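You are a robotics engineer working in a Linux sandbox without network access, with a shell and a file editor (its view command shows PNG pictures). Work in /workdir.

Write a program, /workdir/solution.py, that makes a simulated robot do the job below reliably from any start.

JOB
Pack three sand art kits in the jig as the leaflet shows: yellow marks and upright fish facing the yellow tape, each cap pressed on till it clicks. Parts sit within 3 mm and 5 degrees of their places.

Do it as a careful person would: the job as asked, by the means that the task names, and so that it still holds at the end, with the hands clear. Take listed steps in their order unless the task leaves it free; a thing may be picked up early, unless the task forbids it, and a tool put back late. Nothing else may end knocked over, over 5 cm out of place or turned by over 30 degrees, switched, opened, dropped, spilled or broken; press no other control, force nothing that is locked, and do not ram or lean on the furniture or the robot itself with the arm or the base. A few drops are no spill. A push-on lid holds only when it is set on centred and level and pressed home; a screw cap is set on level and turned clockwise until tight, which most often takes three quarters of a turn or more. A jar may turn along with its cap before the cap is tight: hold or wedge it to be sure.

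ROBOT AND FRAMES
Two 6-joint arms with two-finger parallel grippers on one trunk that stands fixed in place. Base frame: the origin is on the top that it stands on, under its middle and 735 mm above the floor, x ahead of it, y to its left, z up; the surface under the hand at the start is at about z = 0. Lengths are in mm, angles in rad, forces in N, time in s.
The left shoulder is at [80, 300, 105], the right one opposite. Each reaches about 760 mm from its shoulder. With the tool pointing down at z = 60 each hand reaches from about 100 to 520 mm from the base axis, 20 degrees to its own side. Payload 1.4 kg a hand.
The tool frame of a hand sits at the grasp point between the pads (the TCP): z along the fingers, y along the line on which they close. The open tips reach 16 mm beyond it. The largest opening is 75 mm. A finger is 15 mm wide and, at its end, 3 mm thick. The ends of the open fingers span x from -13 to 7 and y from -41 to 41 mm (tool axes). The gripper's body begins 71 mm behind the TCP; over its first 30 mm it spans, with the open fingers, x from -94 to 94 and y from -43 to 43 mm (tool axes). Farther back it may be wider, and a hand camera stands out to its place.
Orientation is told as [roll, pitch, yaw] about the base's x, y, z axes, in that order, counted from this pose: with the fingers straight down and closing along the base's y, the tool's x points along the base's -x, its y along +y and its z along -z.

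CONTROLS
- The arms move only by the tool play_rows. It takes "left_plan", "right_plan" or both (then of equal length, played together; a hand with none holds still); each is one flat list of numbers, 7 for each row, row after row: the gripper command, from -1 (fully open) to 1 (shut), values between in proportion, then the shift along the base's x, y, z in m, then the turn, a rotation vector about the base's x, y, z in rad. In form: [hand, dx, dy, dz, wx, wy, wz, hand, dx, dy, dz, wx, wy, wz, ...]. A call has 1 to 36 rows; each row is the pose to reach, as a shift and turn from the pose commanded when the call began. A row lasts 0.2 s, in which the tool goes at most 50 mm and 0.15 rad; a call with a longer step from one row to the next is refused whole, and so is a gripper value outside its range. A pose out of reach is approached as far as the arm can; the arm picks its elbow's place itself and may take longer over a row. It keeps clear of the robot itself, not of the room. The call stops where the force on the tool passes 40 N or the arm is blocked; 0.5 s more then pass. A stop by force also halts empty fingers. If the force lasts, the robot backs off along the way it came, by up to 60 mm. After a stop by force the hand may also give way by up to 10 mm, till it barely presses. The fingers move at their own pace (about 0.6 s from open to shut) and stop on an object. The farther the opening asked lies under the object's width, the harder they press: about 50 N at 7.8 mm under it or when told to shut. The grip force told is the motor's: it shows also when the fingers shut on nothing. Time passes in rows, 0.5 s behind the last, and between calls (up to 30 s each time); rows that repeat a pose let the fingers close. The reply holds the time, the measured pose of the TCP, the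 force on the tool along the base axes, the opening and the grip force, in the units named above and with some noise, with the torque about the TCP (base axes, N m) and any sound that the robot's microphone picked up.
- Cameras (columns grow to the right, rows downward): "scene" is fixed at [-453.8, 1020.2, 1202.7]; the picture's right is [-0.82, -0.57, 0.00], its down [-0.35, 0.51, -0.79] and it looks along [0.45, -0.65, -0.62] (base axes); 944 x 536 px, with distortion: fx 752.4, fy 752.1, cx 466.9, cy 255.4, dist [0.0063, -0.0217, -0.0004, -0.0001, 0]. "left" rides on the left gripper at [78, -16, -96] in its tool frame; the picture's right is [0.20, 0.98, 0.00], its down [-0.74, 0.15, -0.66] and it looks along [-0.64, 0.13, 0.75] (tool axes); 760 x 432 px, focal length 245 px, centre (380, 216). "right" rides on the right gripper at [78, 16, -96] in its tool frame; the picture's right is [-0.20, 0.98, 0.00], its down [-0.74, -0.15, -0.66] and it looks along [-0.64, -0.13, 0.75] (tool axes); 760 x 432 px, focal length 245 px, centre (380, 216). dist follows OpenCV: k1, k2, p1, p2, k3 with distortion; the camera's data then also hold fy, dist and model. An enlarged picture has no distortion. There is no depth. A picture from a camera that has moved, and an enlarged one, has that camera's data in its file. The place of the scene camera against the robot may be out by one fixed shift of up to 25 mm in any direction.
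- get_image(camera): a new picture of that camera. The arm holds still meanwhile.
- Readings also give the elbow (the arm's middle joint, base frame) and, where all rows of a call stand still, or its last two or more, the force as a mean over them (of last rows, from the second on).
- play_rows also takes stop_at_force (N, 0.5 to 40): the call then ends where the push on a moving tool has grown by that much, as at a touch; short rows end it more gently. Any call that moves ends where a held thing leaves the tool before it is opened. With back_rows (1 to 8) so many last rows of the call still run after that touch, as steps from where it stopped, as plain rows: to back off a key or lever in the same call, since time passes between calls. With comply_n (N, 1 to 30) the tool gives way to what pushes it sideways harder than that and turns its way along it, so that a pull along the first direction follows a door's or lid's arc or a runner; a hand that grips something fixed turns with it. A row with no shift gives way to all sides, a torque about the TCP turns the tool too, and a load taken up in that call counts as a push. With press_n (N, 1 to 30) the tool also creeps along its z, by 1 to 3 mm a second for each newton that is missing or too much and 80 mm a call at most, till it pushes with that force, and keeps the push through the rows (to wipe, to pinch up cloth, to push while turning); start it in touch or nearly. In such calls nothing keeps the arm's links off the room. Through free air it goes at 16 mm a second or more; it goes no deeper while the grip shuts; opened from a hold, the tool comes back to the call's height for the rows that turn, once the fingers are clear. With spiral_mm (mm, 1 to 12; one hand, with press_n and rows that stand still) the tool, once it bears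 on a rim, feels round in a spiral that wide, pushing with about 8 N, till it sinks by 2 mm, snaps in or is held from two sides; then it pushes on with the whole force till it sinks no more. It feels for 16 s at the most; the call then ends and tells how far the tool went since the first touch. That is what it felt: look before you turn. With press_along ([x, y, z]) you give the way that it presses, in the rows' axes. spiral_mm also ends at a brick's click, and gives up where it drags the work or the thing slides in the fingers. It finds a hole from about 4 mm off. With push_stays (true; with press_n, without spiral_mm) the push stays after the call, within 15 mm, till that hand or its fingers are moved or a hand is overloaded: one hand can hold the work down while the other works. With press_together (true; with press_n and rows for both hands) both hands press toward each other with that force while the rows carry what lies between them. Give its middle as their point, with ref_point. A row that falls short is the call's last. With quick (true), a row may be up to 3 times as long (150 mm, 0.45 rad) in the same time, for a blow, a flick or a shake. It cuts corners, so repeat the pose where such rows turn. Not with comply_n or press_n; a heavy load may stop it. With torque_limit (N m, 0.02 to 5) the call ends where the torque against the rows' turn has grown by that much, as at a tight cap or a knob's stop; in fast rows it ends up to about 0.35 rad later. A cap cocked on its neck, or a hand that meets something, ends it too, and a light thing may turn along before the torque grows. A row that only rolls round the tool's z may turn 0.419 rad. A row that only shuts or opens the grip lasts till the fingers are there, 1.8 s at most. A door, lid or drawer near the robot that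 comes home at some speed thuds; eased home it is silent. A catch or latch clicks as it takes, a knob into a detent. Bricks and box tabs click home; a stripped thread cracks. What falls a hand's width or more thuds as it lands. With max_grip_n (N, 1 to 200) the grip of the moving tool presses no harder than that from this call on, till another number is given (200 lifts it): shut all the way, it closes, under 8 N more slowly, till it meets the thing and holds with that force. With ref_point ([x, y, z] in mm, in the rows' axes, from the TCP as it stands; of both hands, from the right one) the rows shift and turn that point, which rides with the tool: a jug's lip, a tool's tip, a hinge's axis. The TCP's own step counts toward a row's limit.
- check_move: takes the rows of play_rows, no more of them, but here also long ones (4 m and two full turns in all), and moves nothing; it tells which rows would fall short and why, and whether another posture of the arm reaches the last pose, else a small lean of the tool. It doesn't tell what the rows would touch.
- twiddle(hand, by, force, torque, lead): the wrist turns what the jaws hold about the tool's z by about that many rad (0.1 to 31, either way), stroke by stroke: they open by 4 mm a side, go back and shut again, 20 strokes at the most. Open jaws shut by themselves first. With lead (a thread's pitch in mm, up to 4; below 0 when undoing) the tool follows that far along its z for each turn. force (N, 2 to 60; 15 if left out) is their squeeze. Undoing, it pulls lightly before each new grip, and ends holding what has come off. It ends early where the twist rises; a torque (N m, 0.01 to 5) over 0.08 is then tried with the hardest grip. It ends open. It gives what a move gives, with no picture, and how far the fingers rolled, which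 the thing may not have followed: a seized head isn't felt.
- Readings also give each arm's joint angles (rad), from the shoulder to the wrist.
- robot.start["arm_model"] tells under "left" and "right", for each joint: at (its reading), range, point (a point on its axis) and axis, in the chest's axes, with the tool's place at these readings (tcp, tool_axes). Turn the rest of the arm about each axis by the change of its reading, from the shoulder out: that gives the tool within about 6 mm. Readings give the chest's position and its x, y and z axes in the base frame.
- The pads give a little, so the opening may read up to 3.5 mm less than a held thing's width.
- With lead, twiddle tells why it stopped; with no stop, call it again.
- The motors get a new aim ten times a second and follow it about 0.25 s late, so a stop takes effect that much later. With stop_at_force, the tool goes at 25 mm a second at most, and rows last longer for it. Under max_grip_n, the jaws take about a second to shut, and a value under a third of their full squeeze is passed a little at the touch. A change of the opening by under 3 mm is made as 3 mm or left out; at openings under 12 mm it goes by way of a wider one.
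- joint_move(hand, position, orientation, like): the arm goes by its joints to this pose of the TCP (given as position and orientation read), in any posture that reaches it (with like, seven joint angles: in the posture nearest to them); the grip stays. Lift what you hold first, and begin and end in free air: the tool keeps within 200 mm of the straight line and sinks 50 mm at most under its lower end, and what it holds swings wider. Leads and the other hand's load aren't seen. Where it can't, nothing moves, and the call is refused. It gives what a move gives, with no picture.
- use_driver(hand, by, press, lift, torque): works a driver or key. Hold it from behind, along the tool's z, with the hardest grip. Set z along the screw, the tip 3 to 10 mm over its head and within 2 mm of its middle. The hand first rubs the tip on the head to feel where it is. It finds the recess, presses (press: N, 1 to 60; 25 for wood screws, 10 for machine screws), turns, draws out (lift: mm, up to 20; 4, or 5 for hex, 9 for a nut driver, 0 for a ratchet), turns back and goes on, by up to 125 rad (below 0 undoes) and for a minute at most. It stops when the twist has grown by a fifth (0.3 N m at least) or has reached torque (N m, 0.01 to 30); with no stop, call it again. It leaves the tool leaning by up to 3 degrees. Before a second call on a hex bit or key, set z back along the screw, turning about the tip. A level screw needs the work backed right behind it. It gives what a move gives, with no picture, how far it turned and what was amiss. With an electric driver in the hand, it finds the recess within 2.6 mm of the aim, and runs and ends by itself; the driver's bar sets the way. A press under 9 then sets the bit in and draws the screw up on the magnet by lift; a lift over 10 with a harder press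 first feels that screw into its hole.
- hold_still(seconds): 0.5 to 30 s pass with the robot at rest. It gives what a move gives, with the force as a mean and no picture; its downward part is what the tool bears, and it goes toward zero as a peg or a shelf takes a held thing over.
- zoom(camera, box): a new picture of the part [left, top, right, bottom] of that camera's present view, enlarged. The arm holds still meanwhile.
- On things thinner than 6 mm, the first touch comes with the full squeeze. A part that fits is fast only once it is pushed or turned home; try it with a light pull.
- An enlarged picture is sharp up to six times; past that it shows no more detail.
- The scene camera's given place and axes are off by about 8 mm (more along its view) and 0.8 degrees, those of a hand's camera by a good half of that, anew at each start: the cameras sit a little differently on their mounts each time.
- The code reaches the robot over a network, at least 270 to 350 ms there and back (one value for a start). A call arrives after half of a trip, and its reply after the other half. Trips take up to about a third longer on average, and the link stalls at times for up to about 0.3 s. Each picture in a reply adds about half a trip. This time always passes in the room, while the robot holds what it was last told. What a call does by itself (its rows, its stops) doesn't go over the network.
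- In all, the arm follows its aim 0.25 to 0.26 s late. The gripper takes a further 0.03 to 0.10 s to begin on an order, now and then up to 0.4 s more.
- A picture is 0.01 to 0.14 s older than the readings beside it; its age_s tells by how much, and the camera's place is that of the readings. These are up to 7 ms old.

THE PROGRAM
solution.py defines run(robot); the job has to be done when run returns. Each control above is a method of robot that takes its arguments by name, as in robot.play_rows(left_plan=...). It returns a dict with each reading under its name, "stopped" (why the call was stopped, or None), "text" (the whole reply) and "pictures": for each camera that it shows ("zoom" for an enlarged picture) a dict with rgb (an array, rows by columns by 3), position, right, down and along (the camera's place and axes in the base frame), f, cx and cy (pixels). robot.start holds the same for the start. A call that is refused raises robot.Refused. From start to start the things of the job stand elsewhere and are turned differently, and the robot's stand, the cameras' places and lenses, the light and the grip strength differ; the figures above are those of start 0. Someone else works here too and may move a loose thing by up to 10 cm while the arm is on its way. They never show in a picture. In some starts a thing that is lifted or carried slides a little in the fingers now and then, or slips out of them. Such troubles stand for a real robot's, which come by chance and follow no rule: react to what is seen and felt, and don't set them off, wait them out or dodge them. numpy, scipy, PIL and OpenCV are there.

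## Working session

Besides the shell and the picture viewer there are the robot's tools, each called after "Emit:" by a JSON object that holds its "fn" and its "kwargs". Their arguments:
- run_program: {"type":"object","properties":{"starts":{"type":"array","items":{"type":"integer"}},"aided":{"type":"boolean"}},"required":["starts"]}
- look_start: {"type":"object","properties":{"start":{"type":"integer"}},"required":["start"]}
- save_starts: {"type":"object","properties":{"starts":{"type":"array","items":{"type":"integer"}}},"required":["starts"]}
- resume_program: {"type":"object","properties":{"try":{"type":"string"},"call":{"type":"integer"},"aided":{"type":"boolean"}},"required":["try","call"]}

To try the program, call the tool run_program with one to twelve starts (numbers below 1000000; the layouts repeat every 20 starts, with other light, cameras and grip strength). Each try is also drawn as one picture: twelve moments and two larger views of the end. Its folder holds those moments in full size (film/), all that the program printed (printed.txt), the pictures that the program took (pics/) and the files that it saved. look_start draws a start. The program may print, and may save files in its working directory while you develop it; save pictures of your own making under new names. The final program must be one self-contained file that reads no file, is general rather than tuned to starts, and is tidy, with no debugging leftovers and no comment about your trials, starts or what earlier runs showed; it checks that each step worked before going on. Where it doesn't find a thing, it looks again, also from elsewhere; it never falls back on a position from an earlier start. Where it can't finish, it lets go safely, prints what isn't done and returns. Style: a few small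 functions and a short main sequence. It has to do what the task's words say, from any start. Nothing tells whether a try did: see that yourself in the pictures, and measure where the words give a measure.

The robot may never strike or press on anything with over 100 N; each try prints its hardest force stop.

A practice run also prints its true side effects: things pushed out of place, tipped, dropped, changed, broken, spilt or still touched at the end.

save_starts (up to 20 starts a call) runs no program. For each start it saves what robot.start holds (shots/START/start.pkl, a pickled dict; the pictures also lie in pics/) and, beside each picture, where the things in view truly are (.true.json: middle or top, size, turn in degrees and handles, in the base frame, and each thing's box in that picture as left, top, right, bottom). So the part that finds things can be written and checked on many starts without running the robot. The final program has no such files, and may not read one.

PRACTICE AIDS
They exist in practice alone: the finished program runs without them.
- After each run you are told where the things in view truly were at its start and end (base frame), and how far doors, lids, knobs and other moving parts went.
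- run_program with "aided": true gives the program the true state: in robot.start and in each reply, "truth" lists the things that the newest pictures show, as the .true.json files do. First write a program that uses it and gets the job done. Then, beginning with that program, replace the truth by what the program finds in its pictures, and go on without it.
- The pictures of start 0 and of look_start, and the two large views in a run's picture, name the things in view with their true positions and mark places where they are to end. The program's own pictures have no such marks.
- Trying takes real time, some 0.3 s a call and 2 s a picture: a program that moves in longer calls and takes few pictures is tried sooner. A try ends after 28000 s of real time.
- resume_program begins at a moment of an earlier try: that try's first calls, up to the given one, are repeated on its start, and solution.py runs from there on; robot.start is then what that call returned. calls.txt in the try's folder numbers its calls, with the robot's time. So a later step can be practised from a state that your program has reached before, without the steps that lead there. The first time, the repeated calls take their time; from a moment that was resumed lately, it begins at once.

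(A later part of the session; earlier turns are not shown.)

```bash
cd /workdir; cat src/k_act.py
```

```text
# ---------------------------------------------------------------- handling parts

POKES = ((0, 0), (0, 0), (1.5, 0), (-1.5, 0), (0, 1), (0, -1), (3, 0), (-3, 0))


def corners(thing, low=-np.inf, high=np.inf):
    """The corners of a thing, or of its slice between two heights."""
    bounds = np.vstack([thing.shape.bounds[:2], thing.shape.bounds[2].clip(low, high)])
    return apply(thing.world(), np.array(list(itertools.product(*bounds))))


def slip(part):
    """How a held part may have slid and swung between the pads."""
    return spread(inv(part.local), (5, 0.1, 7), (0.2, 7, 0.2))


def watch(cell, watcher, holder, point):
    """Brings the free hand's camera to where it sees a held part side on, and finds how that sits in the fingers."""
    across, part = holder.tool.world()[:3, 1], holder.hold.part
    watcher.aim_at(point, 240, [0.8 * side * across + 0.6 * UP for side in (-1, 1)])
    cell.observe(cell.look(watcher), holder.tool)
    cell.track(watcher.camera.picture(corners(part)), part, slip(part))


def take(cell, arm, kind, part, grasp, spin):
    """Closes the fingers on a part, guided by the hand's camera."""
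    def goal(back):
        return part.world() @ spin @ kind.pose[grasp] @ shift(z=-back)

    width, back = kind.width[grasp], kind.standoff[grasp]
    arm.set_gap(kind.gap[grasp])
    arm.reach(goal(back + 25), goal(back + 12), goal(back))
    view = cell.look(arm)
    if part.parent and not cell.observe(view, part.parent) and part.parent.shape in (RACK, TRAY):
        raise Setback(f'the holder of a {kind.name} is not where it was')
    for step in (back, 10):
        view = arm.camera.picture(corners(part))
        seen = cell.observe(view, part, 0.2) if part.parent else cell.track(view, part, level_doubt(part.world(), 6, 6, 2, 2))
        if not seen and not any(other.hold for other in cell.arms):
            raise Setback(f'a {kind.name} is not where it was')
        arm.slide(goal(step))
    cell.observe(arm.camera.picture(corners(part)), part)
    arm.slide(goal(4))
    arm.slide(goal(0))
    arm.set_gap(0, kind.force)
    if not max(width - 4.5, 0.5) < arm.gap < width + 3:
        arm.set_gap(kind.gap[grasp])
        arm.slide(goal(back))
        raise Setback(f'the fingers missed a {kind.name}')
    off = untwist(inv(arm.tool.world()) @ goal(0)) * (1, 0, 1, 0, 1, 0)
    part.put(arm.tool, twist(off) @ inv(kind.pose[grasp]), spread(kind.pose[grasp], (0.8, 0.3, 0.8), (0.6, 0.8, 0.6)))
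    part.seat, arm.hold = None, Hold(part, grasp, arm.gap)


def let_go(arm, kind, way):
    """Opens the fingers and draws them back by a step in the tool's frame."""
    grasp, arm.hold = arm.hold.grasp, None
    arm.set_gap(kind.gap[grasp])
    arm.slide(arm.tool.world() @ way)


def lifted(cell, arm, holder, point):
    """Whether a rack or tray has come up at this point of it, along with a part that is stuck there."""
    cell.probe.put(None, holder.world(), level_doubt(holder.world(), 4, 2, 8, 5))
    view = arm.camera.picture()
    if cell.measure(view, holder).merit > 0.6:
        return False
    found = cell.measure(view, holder, cell.probe)
    return found.merit < 0.25 or (found.pose @ inv(holder.world()) @ point)[2] > point[2] + 7


def pick_up(cell, arm, kind, part, grasp, spin):
    """Takes a part and draws it straight up; if it is stuck in its holder, it is put down again."""
    holder, local, foot = part.parent, part.local, part.world()[:, 3]
    take(cell, arm, kind, part, grasp, spin)
    start = arm.tool.world()
    for rise in np.arange(4, part.depth + 3, 7):
        arm.slide(shift(z=rise) @ start, pace=4)
    arm.slide(shift(z=part.depth + HOVER) @ start, pace=8)
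    if holder:
        holder.loosen(level_doubt(holder.world(), 1.5, 0.7))
        if lifted(cell, arm, holder, foot):
            arm.slide(start, pace=5)
            part.put(holder, local, spread(HERE, 1, 2))
            let_go(arm, kind, shift(z=-kind.standoff[grasp]))
            raise Setback(f'a {kind.name} was stuck in its holder')
    if arm.solve(shift(z=part.depth + HOVER + 15) @ start)[1] > 0.03:
        arm.slide(shift(z=part.depth + HOVER + 15) @ start)


def hand_over(cell, giver, taker, kind, grasp):
    part, held, _ = giver.hold
    pose, ease = meeting(giver, taker, inv(part.local), kind.pose[grasp], kind.standoff[[held, grasp]] + 25, cell.obstacles())
    if ease < 0.03:
        kind.shares[held, grasp] /= 2
        raise Setback('the hands have no place to meet')
    taker.park()
    giver.reach(pose @ inv(part.local))
    watch(cell, taker, giver, corners(part).mean(0))
    take(cell, taker, kind, part, grasp, HERE)
    let_go(giver, kind, shift(z=-kind.standoff[held] - 20))


class Insertion:
    """Puts the part that an arm holds into a seat, while the other hand's camera watches."""

    def __init__(self, cell, arm, watcher, kind, seat, spin):
        self.cell, self.arm, self.watcher, self.kind, self.seat, self.spin = cell, arm, watcher, kind, seat, spin
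        self.part, self.grasp, self.offset = arm.hold.part, arm.hold.grasp, HERE
        self.deepest = kind.sink(seat.depth)[self.grasp]
        for self.tilt in np.linspace(0, kind.tilt, 4):
            if arm.solve(self.goal(-HOVER - 8))[1] > 0.08:
                break

    def goal(self, sink):
        pose = self.seat.parent.world() @ self.seat.local @ self.spin @ self.offset
        return entry(self.arm, pose, self.seat.depth, sink, self.tilt) @ inv(self.part.local)

    def approach(self):
        self.arm.reach(self.goal(-HOVER - 25), self.goal(-HOVER - 12), self.goal(-HOVER))
        if not self.cell.observe(self.cell.look(self.arm), self.seat.parent, 0.25):
            raise Setback(f'the place for a {self.kind.name} is not where it was')
        watch(self.cell, self.watcher, self.arm, corners(self.part, high=0).mean(0))
        self.line_up(-HOVER)

    def line_up(self, sink):
        """Holds the part over the seat and finds with both cameras how the two lie to each other."""
        self.arm.slide(self.goal(sink), pace=8)
        self.seat.parent.loosen(level_doubt(self.seat.parent.world(), 0.2, 0.1))
        foot = corners(self.part, high=50)
        for arm in (self.watcher, self.arm):
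            view = arm.camera.picture(np.vstack([foot, foot - UP * 40]))
            self.cell.observe(view, self.seat.parent)
            self.cell.track(view, self.part, slip(self.part)) if arm is self.watcher else self.cell.observe(view, self.part)

    def lower(self):
        """Lowers the part step by step and tells whether it went in; if it is held up, it is raised again."""
        self.arm.lead = np.zeros(3)
        sinks = [sink for sink in (-4, 0, 9, 19, 31, 45) if sink < self.deepest - 4] + [self.deepest]
        for step, sink in enumerate(sinks):
            self.arm.slide(self.goal(sink), pace=4)
            lag = ((self.arm.tool.world() - self.goal(sink)) @ self.part.local)[:3, 3]
            say('      lag', sink, self.goal(sink)[:3, :3].T @ lag, lag[2:], 'lead', self.arm.lead)
            if lag[2] > 6.5:
                self.arm.push(UP * 3 - self.arm.lead, 4)
                self.arm.slide(*[self.goal(above) for above in sinks[step::-1] if above <= max(sink - lag[2] - 5, -4)], pace=6)
                return False
        return True

    def click(self, since):
        """Pushes down ever harder, and tells whether a snap was heard."""
        def snapped():
            return any('snap' in sound for sound in self.arm.heard[since:])

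        while not snapped() and self.arm.force[2] < 31 and self.arm.lead[2] > -120:
            self.arm.push(-UP * (10 if self.arm.force[2] < 20 else 5), 3)
        return snapped()

    def run(self):
        self.approach()
        across, since = self.kind.pose[self.grasp][:3, 1], len(self.arm.heard)
        for along, aside in POKES:
            say('      poke', along, aside, 'tilt', self.tilt)
            self.offset = shift(*along * np.cross(across, UP) + aside * across)
            self.line_up(-8)
            if self.lower():
                home = self.kind is not CAPS or self.click(since)
                self.arm.push(-self.arm.lead, int(np.linalg.norm(self.arm.lead) / 10) + 1)
                if home:
                    return self.release()
                break
        self.arm.slide(self.goal(-HOVER), pace=6)
        raise Setback(f'a {self.kind.name} would not go home')

    def release(self):
        part, seat = self.part, self.seat
        part.put(seat.parent, seat.local @ self.spin, spread(HERE, (0.6, 0.6, 0.4), (1, 0.4, 0.6)))
        part.seat, part.depth = seat, seat.depth
        up = shift(*self.arm.tool.world()[2, :3] * 10)
        let_go(self.arm, self.kind, up if seat.depth > 50 else shift(z=-self.kind.standoff[self.grasp]))
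        self.cell.track(self.watcher.camera.picture(corners(part)), part, spread(HERE, (1, 1, 20), (2, 2, 1)))


# ---------------------------------------------------------------- the job

def plan(cell, kind, seats):
    """The part to be packed next, its seat, the route there, and how the part is to be turned at both ends."""
    def tables(thing, pose, depth, tilt, but):
        obstacles = cell.obstacles(but=but)
        scores, spins = np.array([ease(arm, kind, pose, depth, obstacles, tilt) for arm in cell.arms]).transpose(1, 0, 2)
        for failed, index, grasp in cell.failures:
            if failed is thing:
                scores[index, grasp] /= 2
        return scores, spins.astype(int)

    holders = [arm for arm in cell.arms if arm.hold]
    if holders:
        parts, taking = [holders[0].hold.part], np.zeros((1, 2, 2, len(kind.pose)), int)
        taking[0, 0, cell.arms.index(holders[0]), holders[0].hold.grasp] = 1
    else:
        parts = [part for part in cell.all(kind.shape) if not part.seat]
        taking = [tables(part, part.world(), part.depth, 0, part) for part in parts]
    leaving = [tables(seat, seat.parent.world() @ seat.local, seat.depth, kind.tilt, None) for seat in seats]
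    routes = [[best_route(kind, start[0], end[0]) for end in leaving] for start in taking]
    costs = np.minimum([[cost for cost, _ in row] for row in routes], 99)
    p, s = min(zip(*linear_sum_assignment(costs)), key=lambda pair: costs[pair])
    if costs[p, s] == 99:
        raise Setback(f'no {kind.name} can be brought to its place')
    route = routes[p][s][1]
    return parts[p], seats[s], route, kind.turns[[taking[p][1][route[0]], leaving[s][1][route[-1]]]]


def advance(cell, kind, seats):
    """Takes the next step with a part: picks it up, hands it over or puts it in."""
    part, seat, route, spins = plan(cell, kind, seats)
    (index, grasp), holds = route[0], any(arm.hold for arm in cell.arms)
    arm, other = cell.arms[index], cell.arms[1 - index]
    try:
        if holds and len(route) > 1:
            hand_over(cell, arm, other, kind, route[1][1])
        elif holds:
            other.park()
            Insertion(cell, arm, other, kind, seat, spins[1]).run()
        else:
            other.park()
            pick_up(cell, arm, kind, part, grasp, spins[0])
    except Setback:
        cell.failures.append((seat if holds else part, *route[-1 if holds else 0]))
        raise


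def pack(cell, kind, seats):
    setbacks, upset = 0, False
    while seats := [seat for seat in seats if not any(thing.seat is seat for thing in cell.things)]:
        try:
            if upset:
                take_stock(cell, kind)
            upset = False
            advance(cell, kind, seats)
        except Setback:
            setbacks, upset = setbacks + 1, True
            if setbacks > 3:
                raise


def run(robot):
    cell = Cell(robot)
    survey(cell)
    pack(cell, CASES, [Seat(cell.all(JIG)[0], shift(x, 0, 10.5), 29.5) for x in POCKETS])
    for kind, place, depth in ((BOARDS, (0, 5.6, 2), 106), (STRIPS, (-22, -2.73, 2), 106), (STICKS, (28.05, -2.71, 2), 106),
                               (CAPS, (0, 0, 93.6), 14.4)):
        pack(cell, kind, [Seat(case, shift(*place), depth) for case in cell.all(CASE)])
    for arm in cell.arms:
        arm.park()
```

```bash
cd /workdir; cat src/c_vision.py src/d_kinematics.py src/e_belief.py
```

```text
# ---------------------------------------------------------------- seeing

Fit = namedtuple('Fit', 'merit count share pose weight pull')


class View:
    """A picture and the pose of its camera."""

    def __init__(self, picture, camera=None):
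        self.camera, self.pose = camera, np.eye(4)
        axes = np.stack([picture['right'], picture['down'], picture['along']], 1)
        self.pose[:3, :3], self.pose[:3, 3] = Rotation.from_matrix(axes).as_matrix(), picture['position']
        self.f, self.centre = picture['f'], np.array([picture['cx'], picture['cy']]) - 0.5
        self.rgb = picture['rgb'].astype(np.float32)
        self.size = np.array(self.rgb.shape[1::-1])
        self.blurs = {}

    def pixels(self, points):
        """Where points, given in the camera's frame, lie in the picture."""
        return points[..., :2] / np.maximum(points[..., 2:], 1.0) * self.f + self.centre

    def rays(self, pixels):
        return np.c_[(pixels - self.centre) / self.f, np.ones(len(pixels))]

    def shows(self, points):
        pixels = self.pixels(points)
        return (points[..., 2] > 15) & np.all((pixels > 3) & (pixels < self.size - 4), -1)

    def sample(self, pixels, blur, log=False):
        if (blur, log) not in self.blurs:
            soft = cv2.GaussianBlur(self.rgb, (0, 0), blur)
            self.blurs[blur, log] = tone(soft) if log else soft
        return cv2.remap(self.blurs[blur, log], pixels.astype(np.float32), None, cv2.INTER_LINEAR,
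                         borderMode=cv2.BORDER_REPLICATE)


def tone(rgb):
    """Brightness and two hues, whose differences depend on neither exposure nor colour cast.
    Brightness counts for little, as shadows change it."""
    return np.log(rgb + np.float32(12)) @ OPPONENT


class Backdrop:
    """What a camera should see round some rays, of things that stand on the table."""

    def __init__(self, things, camera, rays, margin):
        quads = np.concatenate([apply(inv(camera) @ pose, shape.quads) for shape, pose in things])
        paint = np.concatenate([shape.paint for shape, _ in things])
        normal = np.cross(quads[:, 2] - quads[:, 0], quads[:, 3] - quads[:, 1])
        normal /= np.linalg.norm(normal, axis=1, keepdims=True)
        offset = dot(normal, quads[:, 0])
        seen = (offset < 0) & (quads[..., 2].max(1) > 0)
        seen &= (quads[..., :2] > quads[..., 2:] * (rays[:, :2].min(0) - margin)).any(1).all(1)
        seen &= (quads[..., :2] < quads[..., 2:] * (rays[:, :2].max(0) + margin)).any(1).all(1)
        self.sides = np.cross(np.roll(quads, -1, 1), quads)[seen].transpose(1, 2, 0).astype(np.float32)
        self.normal, self.offset = normal[seen].astype(np.float32), offset[seen].astype(np.float32)
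        self.opening = paint[seen] == 'opening'
        light = np.where(paint[seen] == 'black', 1, 0.79 + 0.21 * np.maximum(normal[seen] @ camera[2, :3], 0))
        colours = np.array([COLOURS.get(name, (np.nan,) * 3) for name in paint[seen]]).reshape(-1, 3)
        self.tones = tone(np.vstack([colours * light[:, None], COLOURS['table']]))

    def cast(self, rays):
        """The depth and the tone that each ray meets; the tone is NaN where it can't be foretold."""
        rays = rays.astype(np.float32)
        within = np.all([rays @ side >= 0 for side in self.sides], 0)
        depth = np.where(within, self.offset / np.minimum(rays @ self.normal.T, -1e-9), np.inf)
        for column in np.flatnonzero(self.opening):
            rows = np.flatnonzero(within[:, column])
            level = depth[rows, column, None]
            depth[rows] = np.where((depth[rows] > level - 0.01) & (depth[rows] < level + 0.01), np.inf, depth[rows])
        depth = np.c_[depth, np.full(len(rays), 1e9)]
        return depth.min(1), self.tones[depth.argmin(1)]


def in_sight(view, shape, pose, others):
    """The share of a thing that is in the picture and not behind other things."""
    points = apply(inv(view.pose) @ pose, shape.marks[::len(shape.marks) // 200 + 1])
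    rays = view.rays(view.pixels(points))
    return (view.shows(points) & (Backdrop(others, view.pose, rays, 0).cast(rays)[0] > points[:, 2] - 8)).mean()


def outline(view, shape, pose, others, reach, count):
    """Points on a thing's visible edges: their places in its frame, the normals in the picture and
    the change of tone between `reach` pixels to either side."""
    local = inv(view.pose) @ pose
    points = apply(local, shape.marks)
    pixels = view.pixels(points)
    step = view.pixels(points + shape.steps @ local[:3, :3].T) - pixels
    length = (np.linalg.norm(step, axis=1) + 1e-9) * view.shows(points)
    pitch = max(3.0, length.sum() / (8 * count))
    chosen = np.flatnonzero(np.diff(np.floor(np.cumsum(length) / pitch), prepend=0))
    if not len(chosen):
        return np.zeros((0, 3)), np.zeros((0, 2)), np.zeros((0, 3))
    rays = view.rays(pixels[chosen])
    backdrop = Backdrop([(shape, pose)] + others, view.pose, rays, (reach + 3) / view.f)
    chosen = chosen[backdrop.cast(rays)[0] > points[chosen, 2] - 0.3]
    normal = step[chosen, ::-1] * (-1, 1) / length[chosen, None]
    ahead, behind, *wide = [backdrop.cast(view.rays(pixels[chosen] + normal * r))[1]
                            for r in (reach, -reach, reach + 3, -reach - 3)]
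    change = ahead - behind
    useful = np.flatnonzero((np.linalg.norm(change, axis=1) > 0.025) & np.isfinite(sum(wide)[:, 0]))
    useful = useful[np.unique(np.linspace(0, len(useful) - 1, min(count, len(useful))).astype(int))]
    return shape.marks[chosen[useful]], normal[useful], change[useful].astype(np.float32)


def agreement(view, poses, edges, reach):
    """For each pose, from -1 to 1, how well the picture shows the outline there."""
    marks, normal, change = edges
    if len(marks) < 8:
        return np.zeros(len(poses))
    local = (inv(view.pose) @ poses).astype(np.float32)
    x, y, z = [local[:, row] @ np.c_[marks, np.ones(len(marks))].T.astype(np.float32) for row in range(3)]
    scale = np.float32(view.f) / np.maximum(z, 1)
    ahead, behind = [view.sample(cv2.merge([x * scale + dx, y * scale + dy]), reach / 2, True)
                     for dx, dy in np.float32([view.centre + normal * r for r in (reach, -reach)]).transpose(0, 2, 1)]
    seen = cv2.split(ahead - behind)
    size = dot(change, change)
    match = 2 * sum(a * b for a, b in zip(seen, change.T)) / (sum(a * a for a in seen) + size + 0.001)
    weight = np.minimum(size, 0.03)
    return match @ weight / weight.sum()


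def search(view, shape, guess, others, doubt):
    """Narrows a cloud of poses round a guess down to the one that fits the picture best."""
    marks = outline(view, shape, guess, others, 2, 60)[0]
    if len(marks) < 8:
        return guess
    cloud = RNG.normal(size=(3000, doubt.shape[1]))
    moved = view.pixels(apply(inv(view.pose) @ guess @ twist(cloud[:200] @ doubt.T), marks))
    width = np.median(np.linalg.norm(moved - np.median(moved, 0), axis=2))
    extent = np.ptp(np.median(moved, 0), axis=0).max()
    reach, best = 2.0 ** np.clip(np.round(np.log2(min(width / 3, extent / 16) + 1e-6)), 1, 4), guess
    while reach >= 2:
        edges = outline(view, shape, best, others, reach, 130)
        for _ in range(3):
            poses = guess @ twist(cloud @ doubt.T)
            score = agreement(view, poses, edges, reach) - 0.003 * dot(cloud, cloud)
            order = np.argsort(-score)[:40]
            best, elite = poses[order[0]], cloud[order]
            pick = RNG.integers(40, size=(3, 700))
            cloud = np.vstack([elite, elite[pick[0]] + RNG.uniform(0, 0.7, (700, 1)) * (elite[pick[1]] - elite[pick[2]])
                               + RNG.normal(size=(700, cloud.shape[1])) * 0.25 * reach / max(width, reach)])
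        reach /= 2
    return best


def edge_offsets(view, pose, edges):
    """For each outline point: how it moves across the edge with the pose, and the places and
    strengths of the like edges that the picture shows near it."""
    marks, normal, change = edges
    local = inv(view.pose) @ pose
    pixels = view.pixels(apply(local, marks))
    moved = view.pixels(apply(local @ twist(np.diag([1e-2] * 3 + [1e-4] * 3)), marks)) - pixels
    slope = np.einsum('knc,nc->nk', moved, normal) / ([1e-2] * 3 + [1e-4] * 3)
    across = np.arange(-7, 7.1, 0.5)
    line = pixels[:, None] + across[:, None] * normal[:, None]
    profile = sum(view.sample(line + k * normal[:, None, ::-1] * (-1, 1), 0.8) for k in (-2, 0, 2)) / 3
    rise = np.gradient(profile, 0.5, axis=1) / (profile.mean(1, keepdims=True) + 12) @ OPPONENT
    size = np.linalg.norm(change, axis=1, keepdims=True)
    rise = np.einsum('nsc,nc->ns', rise, change / size)
    before, here, after = rise[:, :-2], rise[:, 1:-1], rise[:, 2:]
    peak = (here > before) & (here >= after) & (here > 0.002)
    place = across[1:-1] + 0.25 * (after - before) / np.maximum(2 * here - before - after, 1e-6)
    return slope, np.where(peak, place, 99), np.where(peak, here ** 2 / (here ** 2 + 0.012 ** 2 + (0.1 * size) ** 2), 0)


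def refine(view, shape, guess, pose, others, doubt):
    """Fits a thing's edges to a fraction of a pixel, weighed against the guess and its doubt.  Also gives
    what the picture alone tells of the step from the guess: an information matrix and vector."""
    prior = inv(doubt @ doubt.T + np.diag([1e-6] * 3 + [1e-10] * 3))
    weight, pull = np.zeros((6, 6)), np.zeros(6)
    for widths in ((2.5, 2, 1.5, 1.2), (1.5, 1.2, 1, 0.8, 0.8)):
        edges = outline(view, shape, pose, others, 1, 400)
        if not len(edges[0]):
            break
        slope, place, strength = edge_offsets(view, pose, edges)
        away, step = untwist(inv(guess) @ pose), np.zeros(6)
        for width in np.repeat(widths, 2):
            share = strength * np.exp(-0.5 * ((place - (slope @ step)[:, None]) / width) ** 2)
            total = share.sum(1) + 1e-9
            aim, trust = (share * place).sum(1) / total, total / (total + 0.15) / 2.5 ** 2
            weight, pull = slope.T * trust @ slope, slope.T @ (trust * (aim + slope @ away))
            step = np.linalg.solve(weight + prior, pull) - away
        pose = pose @ twist(step)
    return pose, weight, pull


def fit(view, shape, riders, guess, others, doubt, tries):
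    """A thing's pose in a picture, with the things that ride on it as a help."""
    whole, fits = shape.carrying(riders), []
    while len(fits) < tries and not any(found.merit > 0.7 for found in fits):
        start = search(view, whole, guess, others, doubt)
        carried = [(rider, start @ local) for rider, local in riders]
        pose, weight, pull = refine(view, shape, guess, start, others + carried, doubt)
        edges = outline(view, whole, pose, others, 2, 300)
        merit = agreement(view, pose[None], edges, 2)[0] * (len(edges[0]) > 30)
        fits.append(Fit(merit, len(edges[0]), in_sight(view, whole, pose, others), pose, weight, pull))
    return max(fits, key=lambda found: found.merit)


def hunt(view, shape, rests, area):
    """The likeliest poses of a thing that lies somewhere in an area (x0, x1, y0, y1), turned any way."""
    size, found = np.ptp(shape.bounds, axis=1).max(), []
    xs, ys = [np.arange(low + (high - low) % size / 2, high + 1, size) for low, high in np.reshape(area, (2, 2))]
    cloud = twist(RNG.uniform(-0.5, 0.5, (2500, 6)) * (size, size, 0, 0, 0, np.radians(30)))
    for x, y, yaw, rest in itertools.product(xs, ys, range(0, 360, 30), rests):
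        middle = apply(inv(view.pose), np.array([[x, y, 0]]))
        if view.shows(middle)[0]:
            reach = max(2, round(size / 30 * view.f / middle[0, 2]))
            local = turn('z', yaw) @ rest
            poses = shift(x, y) @ cloud @ local
            scores = agreement(view, poses, outline(view, shape, shift(x, y) @ local, [], reach, 50), reach)
            found.append((scores.max(), poses[scores.argmax()]))
    return [pose for _, pose in sorted(found, key=lambda pair: -pair[0])[:10]]


# ---------------------------------------------------------------- kinematics

UPPER_ARM, FOREARM, ELBOW_BEND = 264.0, 252.25, 1.811
LOWER = np.array([-2.58, -1.536, 0.35, -1.536, -1.536, -2.059])
UPPER = np.array([2.58, 2.059, 3.054, 1.536, 1.536, 2.059])


def forward(base, joints):
    """The tool's pose for joint angles, and each joint's place and axis."""
    swing, shoulder, elbow, wrist, side, roll = np.moveaxis(joints, -1, 0)[..., None]
    out = np.concatenate([np.cos(swing), np.sin(swing), 0 * swing], -1)
    across = np.cross(UP, out)
    rise, pitch = ELBOW_BEND - shoulder - elbow, np.pi - shoulder - elbow - wrist
    link, zero = out * np.sin(pitch) - UP * np.cos(pitch), -out * np.cos(pitch) - UP * np.sin(pitch)
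    z = link * np.cos(side) + across * np.sin(side)
    x = zero * np.cos(roll) + np.cross(z, zero) * np.sin(roll)
    places = np.cumsum([base + 0 * out, 20 * out, UPPER_ARM * (out * np.sin(shoulder) + UP * np.cos(shoulder)),
                        FOREARM * (out * np.cos(rise) + UP * np.sin(rise)), 74 * link, 40 * z], 0)
    pose = np.zeros(out.shape[:-1] + (4, 4))
    pose[..., :3, :], pose[..., 3, 3] = np.stack([x, np.cross(z, x), z, places[4] + 44 * x + 166.4 * z], -1), 1
    axes = [UP + 0 * out, across, across, across, np.cross(link, across), z]
    return pose, np.moveaxis(places, 0, -2), np.stack(axes, -2)


def inverse(base, pose):
    """The joint angles for a pose of the tool, and how far (rad) the arm then is from being stretched."""
    x, z = pose[..., :3, 0], pose[..., :3, 2]
    centre = pose[..., :3, 3] - 44 * x - 166.4 * z - base
    swing = np.arctan2(centre[..., 1], centre[..., 0])
    out = np.stack([np.cos(swing), np.sin(swing), 0 * swing], -1)
    pitch, side = np.arctan2(dot(z, out), -z[..., 2]), np.arcsin(np.clip(dot(z, np.cross(UP, out)), -1, 1))
    far, high = dot(centre, out) - 20 - 74 * np.sin(pitch), centre[..., 2] + 74 * np.cos(pitch)
    span = np.hypot(far, high)
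    bend = np.arccos(np.clip((span ** 2 - UPPER_ARM ** 2 - FOREARM ** 2) / (2 * UPPER_ARM * FOREARM), -1, 1))
    shoulder = np.arctan2(far, high) - np.arctan2(FOREARM * np.sin(bend), UPPER_ARM + FOREARM * np.cos(bend))
    elbow = bend + ELBOW_BEND - np.pi / 2
    zero = -out * np.cos(pitch)[..., None] - UP * np.sin(pitch)[..., None]
    roll = np.arctan2(dot(x, np.cross(z, zero)), dot(x, zero))
    joints = np.stack([swing, shoulder, elbow, np.pi - pitch - shoulder - elbow, side, roll], -1)
    return joints, (UPPER_ARM + FOREARM - span) / 200


# ---------------------------------------------------------------- what is where

class Belief:
    """One Kalman filter over the poses of all frames: things, arms and cameras."""

    def __init__(self):
        self.frames, self.cov = [], np.zeros((0, 0))

    def slope(self, thing, viewer):
        """How a frame, as seen from another, moves along its own axes with each unknown."""
        slope = np.zeros((6, len(self.cov)))
        for frame, sign in ((thing, 1), (viewer, -1)):
            while frame:
                slope[:, frame.index] += sign * frame.screws()
                frame = frame.parent
        return spread(inv(thing.world())) @ slope

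    def doubt(self, thing, viewer):
        slope = self.slope(thing, viewer)
        return np.linalg.cholesky(slope @ self.cov @ slope.T + np.diag([1e-4] * 3 + [1e-8] * 3))

    def learn(self, thing, viewer, found):
        """Takes in a fit; however sharp the picture, it is trusted to 0.25 mm and 0.2 degrees at best."""
        slope, floor = self.slope(thing, viewer), spread(HERE, 0.25, 0.2) ** 2
        shared = self.cov @ slope.T
        gain = shared @ inv(np.eye(6) + found.weight @ (slope @ shared + floor))
        self.cov = self.cov - gain @ found.weight @ shared.T
        self.cov = (self.cov + self.cov.T) / 2
        step = gain @ found.pull
        for frame in self.frames:
            frame.nudge(step[frame.index])


class Frame:
    """A pose on a parent frame, with six unknowns in the belief."""

    def __init__(self, belief, parent, local, doubt):
        self.belief, self.index = belief, slice(len(belief.cov), len(belief.cov) + 6)
        belief.frames.append(self)
        belief.cov = np.pad(belief.cov, (0, 6))
        self.put(parent, local, doubt)

    def put(self, parent, local, doubt):
        self.parent, self.local = parent, local
        self.belief.cov[self.index] = self.belief.cov[:, self.index] = 0
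        self.loosen(doubt)

    def loosen(self, doubt):
        self.belief.cov[self.index, self.index] += doubt @ doubt.T

    def fade(self, keep, doubt):
        """Lets an error that doesn't last give way to a new one."""
        self.local = twist(untwist(self.local) * keep)
        self.belief.cov[self.index] *= keep
        self.belief.cov[:, self.index] *= keep
        self.loosen(doubt * np.sqrt(1 - keep ** 2))

    def rides(self, frame):
        return self.parent is frame or bool(self.parent and self.parent.rides(frame))

    def world(self):
        return self.parent.world() @ self.local if self.parent else self.local

    def screws(self):
        return spread(self.world())

    def nudge(self, step):
        self.local = self.local @ twist(step)


class Joints(Frame):
    """An arm's six joints; the unknowns are the errors of their readings."""

    def __init__(self, belief, base):
        self.read, self.error = np.zeros(6), np.zeros(6)
        super().__init__(belief, base, None, np.diag(np.radians([1.5, 1.5, 1.5, 2.5, 2.5, 3])))

    def origin(self):
        return self.parent.local[:3, 3]

    def world(self):
        return forward(self.origin(), self.read + self.error)[0]

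    def screws(self):
        _, places, axes = forward(self.origin(), self.read + self.error)
        return np.r_[np.cross(places, axes).T, axes.T]

    def nudge(self, step):
        self.error = self.error + step


class Thing(Frame):
    """A frame with a shape.  A part must rise by `depth` to come free, and has a `seat` once it is packed."""

    def __init__(self, belief, shape, parent, local, doubt, depth=0):
        self.shape, self.depth, self.seat, self.last = shape, depth, None, None
        super().__init__(belief, parent, local, doubt)

    def lose(self):
        """Forgets all but where the thing was last."""
        self.last = self.last if self.lost() else self.world()
        self.put(None, NOWHERE, np.zeros((6, 6)))

    def lost(self):
        return self.world()[2, 3] < NOWHERE[2, 3] / 2


class Camera(Frame):
    def __init__(self, belief, robot, name, parent, mount, doubt):
        self.robot, self.name, self.lens = robot, name, View(robot.start['pictures'][name])
        super().__init__(belief, parent, inv(mount) @ self.lens.pose, doubt)

    def picture(self, points=None):
        """A new view; with points, it is enlarged round them."""
        if points is None:
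            return View(self.robot.get_image(camera=self.name)['pictures'][self.name], self)
        pixels, size = self.lens.pixels(apply(inv(self.world()), points)), self.lens.size
        half = size / 2 * np.clip(((np.ptp(pixels, axis=0) + 25) / size).max(), 0.25, 0.8)
        middle = np.clip((pixels.min(0) + pixels.max(0)) / 2, half, size - half)
        box = np.r_[middle - half, middle + half].round().astype(int).tolist()
        return View(self.robot.zoom(camera=self.name, box=box)['pictures']['zoom'], self)
```

```bash
cd /workdir; cat src/f_room.py src/g_plan.py src/h_arm.py
```

```text
# ---------------------------------------------------------------- keeping clear

FINGER_BALLS = np.array([(x, radius, z, radius) for z, radius, row in (
    (13, 3, (-3.5, 3)), (7, 3.2, (-9.5, -3, 3.5)), (0, 4, (-14, -5, 3)), (-9, 5, (-20, -9, 2)), (-20, 6.5, (-27, -13, 1)),
    (-33, 8.5, (-33, -16, -1)), (-48, 11, (-44, -23, -2)), (-68, 13, (-84, -58, -30, 3))) for x in row], float)
BODY_BALLS = np.array([(x, y, -81, 16) for x in (-82, -56, -28, 0) for y in (-28, 0, 28)]
                      + [(-44, 0, z, 34) for z in (-115, -145, -175)], float)
CAMERA_BALLS = np.array([(83, 15, -102, 19), (58, 11, -112, 11), (36, 7, -118, 11), (12, 3, -124, 11)], float)
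HAND_BOXES = np.reshape([(-12, 7, -1, 1, 6, 16), (-22, 7, -4, 4, -6, 6), (-35, 8, -11, 11, -24, -6),
                         (-52, 8, -20, 20, -48, -24), (-96, 16, -26, 26, -98, -48), (-78, -10, -8, 8, -250, -98),
                         (-10, 100, -12, 12, -135, -85)], (-1, 3, 2))


def hand_boxes(gap):
    return HAND_BOXES + np.outer((0, 1, 0), (-1, 1)) * (gap / 2 + 3)


def hand_balls(side, gap):
    """The gripper and its camera as balls (x, y, z, radius) in the tool frame; the fingers come last."""
    finger = FINGER_BALLS + (0, gap / 2, 0, 0)
    return np.vstack([CAMERA_BALLS * (1, -side, 1, 1), BODY_BALLS, finger, finger * (1, -1, 1, 1)])


def part_balls(shape, local):
    """A held part as balls in the tool frame."""
    radius = shape.bounds[1, 1]
    grid = itertools.product(*[np.linspace(low + radius, high - radius, int((high - low) / 18) + 1)
                               for low, high in shape.bounds])
    return np.array([(*point, radius) for point in apply(local, np.array(list(grid)))])


class Obstacles:
    """Some boxes that stand on the table."""

    def __init__(self, things):
        boxes = np.concatenate([boxes for boxes, _ in things])
        poses = np.concatenate([np.tile(pose, (len(boxes), 1, 1)) for boxes, pose in things])
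        self.half = (np.ptp(boxes, axis=2) / 2).astype(np.float32)
        self.into = inv(poses @ shift(*boxes.mean(2).T)).astype(np.float32)

    def distance(self, points):
        """How far each point is from the nearest box; below zero, it's inside."""
        flat = points.reshape(-1, 3).T.astype(np.float32)
        nearest = np.full(flat.shape[1], np.inf, np.float32)
        for into, half in zip(self.into, self.half):
            out = abs(into[:3, :3] @ flat + into[:3, 3:]) - half[:, None]
            nearest = np.minimum(nearest, np.sqrt((np.maximum(out, 0) ** 2).sum(0)) + np.minimum(out.max(0), 0))
        return nearest.reshape(points.shape[:-1])

    def clearance(self, arm, joints, balls):
        """For each posture, the least room round the arm and the balls that its tool carries."""
        tool, places, _ = forward(arm.joints.origin(), joints)
        links = np.concatenate([places[:, 2:3] + (places[:, 3:4] - places[:, 2:3]) * np.linspace(0, 1, 6)[:, None],
                                places[:, 4:5]], 1)
        carried = apply(tool, balls[:, :3])
        points, radii = np.concatenate([carried, links], 1), np.r_[balls[:, 3], np.full(7, 38)]
        room = np.minimum(self.distance(points), points[..., 2]) - radii
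        upper = (places[:, 2:3] - places[:, 1:2]) / UPPER_ARM
        offset = carried - places[:, 1:2]
        own = np.linalg.norm(offset - upper * np.clip(dot(offset, upper), 0, UPPER_ARM)[..., None], axis=2)
        ahead = dot(places[:, 4] - places[:, 0], places[:, 1] - places[:, 0]) / 20
        return np.min([room.min(1), (own - balls[:, 3] - 42).min(1), ahead - 30], 0)


def find_way(start, goal, free):
    """Postures that lead from start to goal and are all free, found by growing a tree from each end."""
    def line(a, b):
        return np.linspace(a, b, int(abs(b - a).max() / 0.03) + 2)

    def grow(tree, aim):
        path = min(tree, key=lambda path: np.linalg.norm((path[-1] - aim) * (2, 2, 2, 1, 1, 1)))
        steps = line(path[-1], aim)
        good = free(steps)
        tree.append(np.vstack([path, steps if good.all() else steps[:good.argmin() * 3 // 4]]))
        return tree[-1]

    trees, aim = [[start[None]], [goal[None]]], goal
    for attempt in range(600):
        ours = grow(trees[attempt % 2], aim)
        theirs = grow(trees[1 - attempt % 2], ours[-1])
        if np.allclose(ours[-1], theirs[-1]):
            way = np.vstack([ours, theirs[::-1]])[::1 - 2 * (attempt % 2)]
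            for _ in range(60 if attempt else 0):
                a, b = np.sort(RNG.integers(-5, len(way) + 5, 2)).clip(0, len(way) - 1)
                if a < b and free(line(way[a], way[b])).all():
                    way = np.vstack([way[:a], line(way[a], way[b]), way[b + 1:]])
            return way
        aim = np.clip(start + (goal - start) * RNG.random() + RNG.normal(size=6) * 0.7, LOWER + 0.1, UPPER - 0.1)
    raise Setback('no free way')


# ---------------------------------------------------------------- choosing grasps

Seat = namedtuple('Seat', 'parent local depth')    # a part rests here, and is free once risen by depth
HOVER = 17


class Kind:
    """A kind of part and the grasps that suit it: poses of the tool in the part's frame."""

    def __init__(self, name, shape, force, play, tilt, grasps, turns=(0,)):
        self.name, self.shape, self.force, self.tilt = name, shape, force, tilt
        self.turns = np.array([turn('z', angle) for angle in turns])
        pose, width, cost, sees_foot = map(np.array, zip(*grasps))
        part = Obstacles([(shape.boxes, HERE)])
        body = np.vstack([CAMERA_BALLS * (1, 0, 1, 1), BODY_BALLS])
        fits = (part.distance(apply(pose, body[:, :3])) - body[:, 3]).min(1) > 3
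        self.pose, self.width, self.cost, self.sees_foot = pose[fits], width[fits], cost[fits], sees_foot[fits]
        self.gap, finger = self.width + play, FINGER_BALLS[:, :3] * (1, 0, 1)
        self.lowest = (apply(self.pose, finger)[..., 2] - FINGER_BALLS[:, 3]).min(1)
        backs = np.arange(20, 140, 5)
        gaps = part.distance(apply(self.pose[:, None] @ shift(z=-backs), finger)) - FINGER_BALLS[:, 3]
        self.standoff = backs[(gaps.min(2) > 8).argmax(1)]

    def sink(self, depth):
        """For each grasp, how deep it brings the part into a seat before the fingers must let go."""
        return np.minimum(depth, self.lowest - 17 if depth > 50 else np.full(len(self.pose), np.inf))

    def shares(self):
        """For each two grasps, from 0 to 1, how freely two hands can hold the part with them at once."""
        balls = np.array([hand_balls(0, gap) for gap in self.gap])
        points = np.concatenate([apply(self.pose @ shift(z=-back), balls[..., :3]) for back in (0, 30)], 1)
        room = []
        for pose, gap in zip(self.pose, self.gap):
            hand = Obstacles([(hand_boxes(gap), pose)])
            room.append((hand.distance(points) - np.tile(balls[..., 3], 2)).min(1))
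        return np.clip(np.minimum(room, np.transpose(room)) / 10, 0, 1)


def upright_grasps(sides, width, half, xs, heights, best_height, cost=0):
    """Grasps from above on an upright part; for placing it, its foot must be in the camera's view."""
    for side, x, z, lean in itertools.product(sides, xs, heights, (-45, -30, -22, -15, -7, 0, 7, 15, 22, 30, 37, 45, 60)):
        pose = shift(x, 0, z) @ turn('y', -lean) @ DOWN
        foot = apply(inv(pose), np.array([[-half, 0, 0]]))[0]
        yield (turn('z', side) @ pose, width, cost + abs(lean - 5) / 200 + abs(x) / 250 + abs(z - best_height) / 250,
               3 < np.degrees(np.arctan2(78 - foot[0], foot[2] + 96)) < 30.5)


def other_grasps(axes, width, points, angles, cost=0.1):
    """Grasps that close along the y of these axes, with the fingertips at these points of the part."""
    for side, point, angle in itertools.product((0, 180), points, angles):
        yield shift(*point) @ axes @ turn('y', angle) @ turn('z', side) @ DOWN @ shift(z=-16), width, cost, False


FACES, EDGES, HEIGHTS, BELOW = (0, 180), (90, 270), (52, 60, 68, 76, 88, 100), (135, 180, 225)
CASES = Kind('case', CASE, 40, 24, 5, [*upright_grasps(FACES, 23, 47, (-32, -16, 0, 16, 32), (88,), 88),
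                                *other_grasps(HERE, 19, [(0, 0, 30)], BELOW),
                                *other_grasps(HERE, 19, [(17, 0, 40)], (90,)),
                                *other_grasps(HERE, 19, [(-17, 0, 40)], (-90,))])
BOARDS = Kind('board', BOARD, 50, 28, 10, [*upright_grasps(FACES, 2, 42, (-30, 0, 30), HEIGHTS, 72),
                                   *other_grasps(HERE, 2, [(0, 0, 26)], BELOW)])
STRIPS = Kind('strip', STRIP, 30, 28, 10, [*upright_grasps(FACES, 6, 12, (0,), HEIGHTS, 72),
                                   *upright_grasps(EDGES, 25, 3, (0,), HEIGHTS, 72, 0.15),
                                   *other_grasps(HERE, 6, [(0, 0, 24)], (160, 180, 200))])
STICKS = Kind('stick', STICK, 40, 28, 10, [*upright_grasps((0,), 6, 3, (0,), HEIGHTS[:5], 72),
                                   *other_grasps(HERE, 6, [(0, 0, 24)], (180,))], range(0, 360, 15))
CAPS = Kind('cap', CAP, 45, 14, 4, [*upright_grasps(FACES, 24, 49, (-32, -16, 0, 16, 32), (28,), 28),
                             *other_grasps(turn('x', 90), 32.5, [(x, 7, 16.25) for x in (-37, 37)], range(-30, 31, 15)),
                             *other_grasps(turn('x', 90) @ turn('z', 90), 36, [(0, 6, 42)], (-30, -15, 0), 0.2),
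                             *other_grasps(HERE, 24, [(24, 0, 16)], (90, 135)),
                             *other_grasps(HERE, 24, [(-24, 0, 16)], (-90, -135))], (0, 180))


def entry(arm, pose, depth, sink, tilt):
    """The pose of a part that is sunk so far in its seat.  At the mouth it leans toward the arm's
    shoulder, which lets the arm reach higher; deeper in, it stands nearly upright."""
    mouth = pose[..., :3, 3] + UP * depth
    axis = np.cross(mouth - arm.joints.origin(), UP)
    angle = np.radians(tilt) * np.interp(sink, (3, 12, 22, 45), (1, 0.65, 0.3, 0.1))
    step = np.zeros(np.broadcast_shapes(axis.shape[:-1], np.shape(sink)) + (6,))
    step[..., :3], step[..., 3:] = mouth, axis / np.linalg.norm(axis, axis=-1, keepdims=True) * angle[..., None]
    return twist(step) @ shift(z=-np.asarray(sink)) @ shift(*np.moveaxis(-pose[..., :3, 3], -1, 0)) @ pose


def ease(arm, kind, pose, depth, obstacles, tilt=0):
    """For each grasp, from 0 to 1, how easily the arm takes or leaves a part at this pose with it;
    and how the part is best taken to be turned for that."""
    pose, sink = pose @ kind.turns[:, None], kind.sink(depth)
    low, middle, high = [entry(arm, pose, depth, d, tilt) @ kind.pose for d in (sink, np.minimum(sink, 22), -HOVER)]
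    back = shift(z=10) @ low if depth > 50 else low @ shift(z=-kind.standoff)
    joints, margin = arm.solve(np.stack([low, back, high, middle]))
    score = np.minimum(margin.min(0) / 0.12, 1.0) * (sink >= min(depth, 18))
    for gap in np.unique(kind.gap):
        able = (score > 0) & (kind.gap == gap)
        if able.any():
            room = obstacles.clearance(arm, joints[:3, able].reshape(-1, 6), hand_balls(arm.side, gap))
            score[able] = np.minimum(score[able], room.reshape(3, -1).min(0) / 5)
    return np.maximum(score.max(0), 0), score.argmax(0)


def best_route(kind, taking, leaving):
    """The chain of (arm, grasp) that best leads from taking a part to leaving it, and its worth.
    Both tables tell how easy that is for each arm and grasp; each further link is a hand-over."""
    def price(table):
        return np.where(table > 0.05, 1 - table, np.inf)

    ahead, links = [price(leaving * kind.sees_foot) + kind.cost], []
    for _ in range(3):
        totals = price(taking) + np.array(ahead)
        if totals.min() < 0.5 * len(ahead):
            break
        options = price(kind.shares) + ahead[-1][::-1, None] + 0.5
        links.append(options.argmin(2))
        ahead.append(options.min(2) + kind.cost / 2)
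    totals = price(taking) + np.array(ahead)
    count, arm, grasp = np.unravel_index(totals.argmin(), totals.shape)
    route = [(arm, grasp)]
    for link in links[:count][::-1]:
        route.append((1 - route[-1][0], link[route[-1]]))
    return totals.min(), route


def meeting(giver, taker, hold, grasp, backs, obstacles):
    """A pose in free air where one arm can hold a part out and the other can take it."""
    poses = shift(*RNG.uniform((150, -150, 200), (400, 150, 480), (5000, 3)).T)
    poses[:, :3, :3] = Rotation.random(len(poses), random_state=RNG).as_matrix()
    for size in (1, 0.6, 0.3, 0):
        solved = [arm.solve(np.stack([poses @ pose, poses @ pose @ shift(z=-back)]))
                  for arm, pose, back in zip((giver, taker), (hold, grasp), backs)]
        score = np.minimum(solved[0][1], solved[1][1]).min(0)
        best = np.argsort(-score)[:60]
        for arm, (joints, _) in zip((giver, taker), solved):
            room = obstacles.clearance(arm, joints[:, best].reshape(-1, 6), hand_balls(arm.side, 60))
            score[best] = np.minimum(score[best], room.reshape(2, -1).min(0) / 200)
        best = best[np.argsort(-score[best])[:20]]
        steps = RNG.normal(size=(60, 20, 6)) * size * (50, 50, 50, 0.3, 0.3, 0.3)
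        poses = np.vstack([poses[best], *(poses[best] @ twist(steps))])
    return poses[0], score[best[0]]


# ---------------------------------------------------------------- an arm

SLOP = spread(HERE, 1.3, 0.5)    # what the joints' errors leave unexplained of the tool's pose
REST = np.array([0, -0.3, 1.05, 0.45, 0, 0])
Hold = namedtuple('Hold', 'part grasp gap')


class Arm:
    def __init__(self, cell, name, side):
        self.cell, self.name, self.side = cell, name, side
        self.base = np.array([60, 300 * side, 105.0])
        self.joints = Joints(cell.belief, Frame(cell.belief, None, shift(*self.base), spread(HERE, 8, 0)))
        self.tool = Thing(cell.belief, None, self.joints, HERE, SLOP)
        self.grip, self.hold, self.lead, self.heard = -1, None, np.zeros(3), []
        self.read(cell.robot.start)
        self.camera = Camera(cell.belief, cell.robot, name, self.tool, self.told, spread(HERE, 4, 0.3))

    def read(self, reply):
        self.told = shift(*reply[self.name + '_position']) @ turn('xyz', np.degrees(reply[self.name + '_orientation'])) @ DOWN
        self.gap, self.force = reply[self.name + '_finger_gap'], np.array(reply[self.name + '_contact_force'])
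        joints = inverse(self.base, self.told)[0]
        self.tool.fade(np.exp(-np.linalg.norm(joints - self.joints.read)), SLOP)
        self.joints.read, self.tool.shape = joints, fingers(round(self.gap))

    def posture(self):
        return self.joints.read + self.joints.error

    def solve(self, poses):
        """The postures for poses of the tool, and how far (rad) they keep from the arm's limits."""
        joints, slack = inverse(self.joints.origin(), poses @ inv(self.tool.local))
        read = joints - self.joints.error
        return joints, np.minimum(np.minimum(read - LOWER, UPPER - read).min(-1), slack)

    def balls(self):
        balls = hand_balls(self.side, self.gap)
        return np.vstack([balls, part_balls(self.hold.part.shape, self.hold.part.local)]) if self.hold else balls

    def boxes(self):
        tool, places, _ = forward(self.joints.origin(), self.posture())
        links = np.vstack([np.linspace(places[1], places[2], 4), np.linspace(places[2], places[3], 4)[1:], places[4:5]])
        return [(links[..., None] + (-40, 40), HERE), (hand_boxes(self.gap), tool)]

    def shapes(self):
        """The hand and the two long links, which may hide things from a camera."""
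        _, places, axes = forward(self.joints.origin(), self.posture())
        links = shift(*places[1:3].T)
        for link, way in zip(links, np.diff(places[1:4], axis=0) / [[UPPER_ARM], [FOREARM]]):
            link[:3, :3] = np.c_[np.cross(axes[1], way), axes[1], way]
        return [(self.tool.shape, self.tool.world())] + [(LINK, link) for link in links]

    def play(self, steps, **options):
        """Plays rows (shift in mm, turn), and keeps count of how far the command leads the tool."""
        plan = np.c_[np.full(len(steps), self.grip), steps * (1e-3, 1e-3, 1e-3, 1, 1, 1)]
        reply = self.cell.robot.play_rows(**{self.name + '_plan': plan.ravel().tolist()}, **options)
        self.lead = self.lead + steps[-1, :3] + self.told[:3, 3] - reply[self.name + '_position']
        self.heard.append(str(reply.get('heard')))
        for arm in self.cell.arms:
            arm.read(reply)
        if self.hold and self.gap < self.hold.gap - max(0.6, self.hold.gap / 4):
            self.hold.part.lose()
            self.hold = None
            raise Setback('a part slipped out of the fingers')
        if reply['stopped']:
            raise Setback(reply['stopped'])

    def push(self, way, rows):
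        self.play(np.linspace(0, np.r_[way, 0, 0, 0], rows + 1)[1:])

    def follow(self, postures, pace=40):
        """Takes the tool through some postures, by at most `pace` mm a row."""
        poses = np.vstack([[self.told], forward(self.base, np.array(postures) - self.joints.error)[0]])
        steps = untwist(inv(poses[:-1]) @ poses[1:])
        lasts = np.maximum(np.linalg.norm(steps[:, :3], axis=1), np.linalg.norm(steps[:, 3:], axis=1) * 330) / pace
        clock = np.r_[0, np.cumsum(lasts + 1e-6)]
        place = np.interp(np.linspace(0, clock[-1], int(clock[-1]) + 2)[1:], clock, np.arange(len(poses)))
        leg = np.minimum(place.astype(int), len(steps) - 1)
        rows, origin = poses[leg] @ twist(steps[leg] * (place - leg)[:, None]), self.told
        for chunk in np.array_split(rows, len(rows) // 24 + 1):
            self.play(np.c_[chunk[:, :3, 3] - origin[:3, 3], untwist(chunk @ inv(origin))[:, 3:]])
            origin = chunk[-1]

    def slide(self, *poses, pace=15):
        """Moves the tool straight through some poses nearby."""
        joints, margin = self.solve(np.array(poses))
        if margin.min() < -0.04:
            raise Setback('a pose is out of reach')
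        self.follow(joints, pace)

    def travel(self, goal):
        """Goes to a posture, round whatever is in the way."""
        obstacles, balls = self.cell.obstacles(self), self.balls()
        ends = np.array([self.posture(), goal])
        room = obstacles.clearance(self, ends, balls) - 1

        def free(joints):
            far = np.linalg.norm(joints[:, None] - ends, axis=2)
            needed = np.minimum(room + 30 * far, np.maximum(room - 2, 8) + 30 * np.maximum(far - 0.3, 0))
            return obstacles.clearance(self, joints, balls) > np.minimum(needed.min(1), 18)

        way = find_way(*ends, free)
        self.follow(way, obstacles.clearance(self, way, balls).clip(12, 40))

    def reach(self, *poses):
        """Travels to the first of these poses that is easy to reach, or else to the last."""
        joints, margin = self.solve(np.array(poses))
        easy = (margin > 0.04) & (self.cell.obstacles(self).clearance(self, joints, self.balls()) > 6)
        if not easy.any() and margin[-1] < -0.02:
            raise Setback('a pose is out of reach')
        self.travel(joints[easy.argmax() if easy.any() else -1])

    def park(self):
        if abs(self.posture() - REST).max() > 0.2:
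            self.travel(REST)

    def aim_at(self, point, distance, sides):
        """Brings the camera to where it sees a point well, clear of the fingers and at best from one of these sides."""
        joints = RNG.uniform(LOWER + 0.15, UPPER - 0.15, (60000, 6))
        joints[:, 0] = np.arctan2(*(point - self.base)[1::-1]) + joints[:, 0] / 2
        cameras = forward(self.joints.origin(), joints)[0] @ self.camera.local
        far = np.linalg.norm(cameras[:, :3, 3] - point, axis=1)
        away = (cameras[:, :3, 3] - point) / far[:, None]
        off = np.linalg.norm(np.einsum('nc,nck->nk', -away, cameras[:, :3, :3]) - (0, -0.35, 0.94), axis=1)
        flaw = 5 * off ** 2 + abs(np.log(far / distance)) - 2 * (away @ np.transpose(sides)).max(1)
        obstacles = self.cell.obstacles(self)
        for best in np.split(np.argsort(flaw), 60):
            rays = point + away[best, None] * (far[best, None] * np.linspace(0.25, 0.9, 14))[..., None]
            best = best[np.argsort(flaw[best] + (obstacles.distance(rays).min(1) < 10))]
            free = obstacles.clearance(self, joints[best], self.balls()) > 30
            if free.any():
                return self.travel(joints[best[free.argmax()]])
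        raise Setback('no place to look from')

    def set_gap(self, gap, force=200):
        self.grip = float(np.clip(1 - 2 * gap / 75, -1, 1))
        self.play(np.zeros((1, 6)), max_grip_n=force)
```

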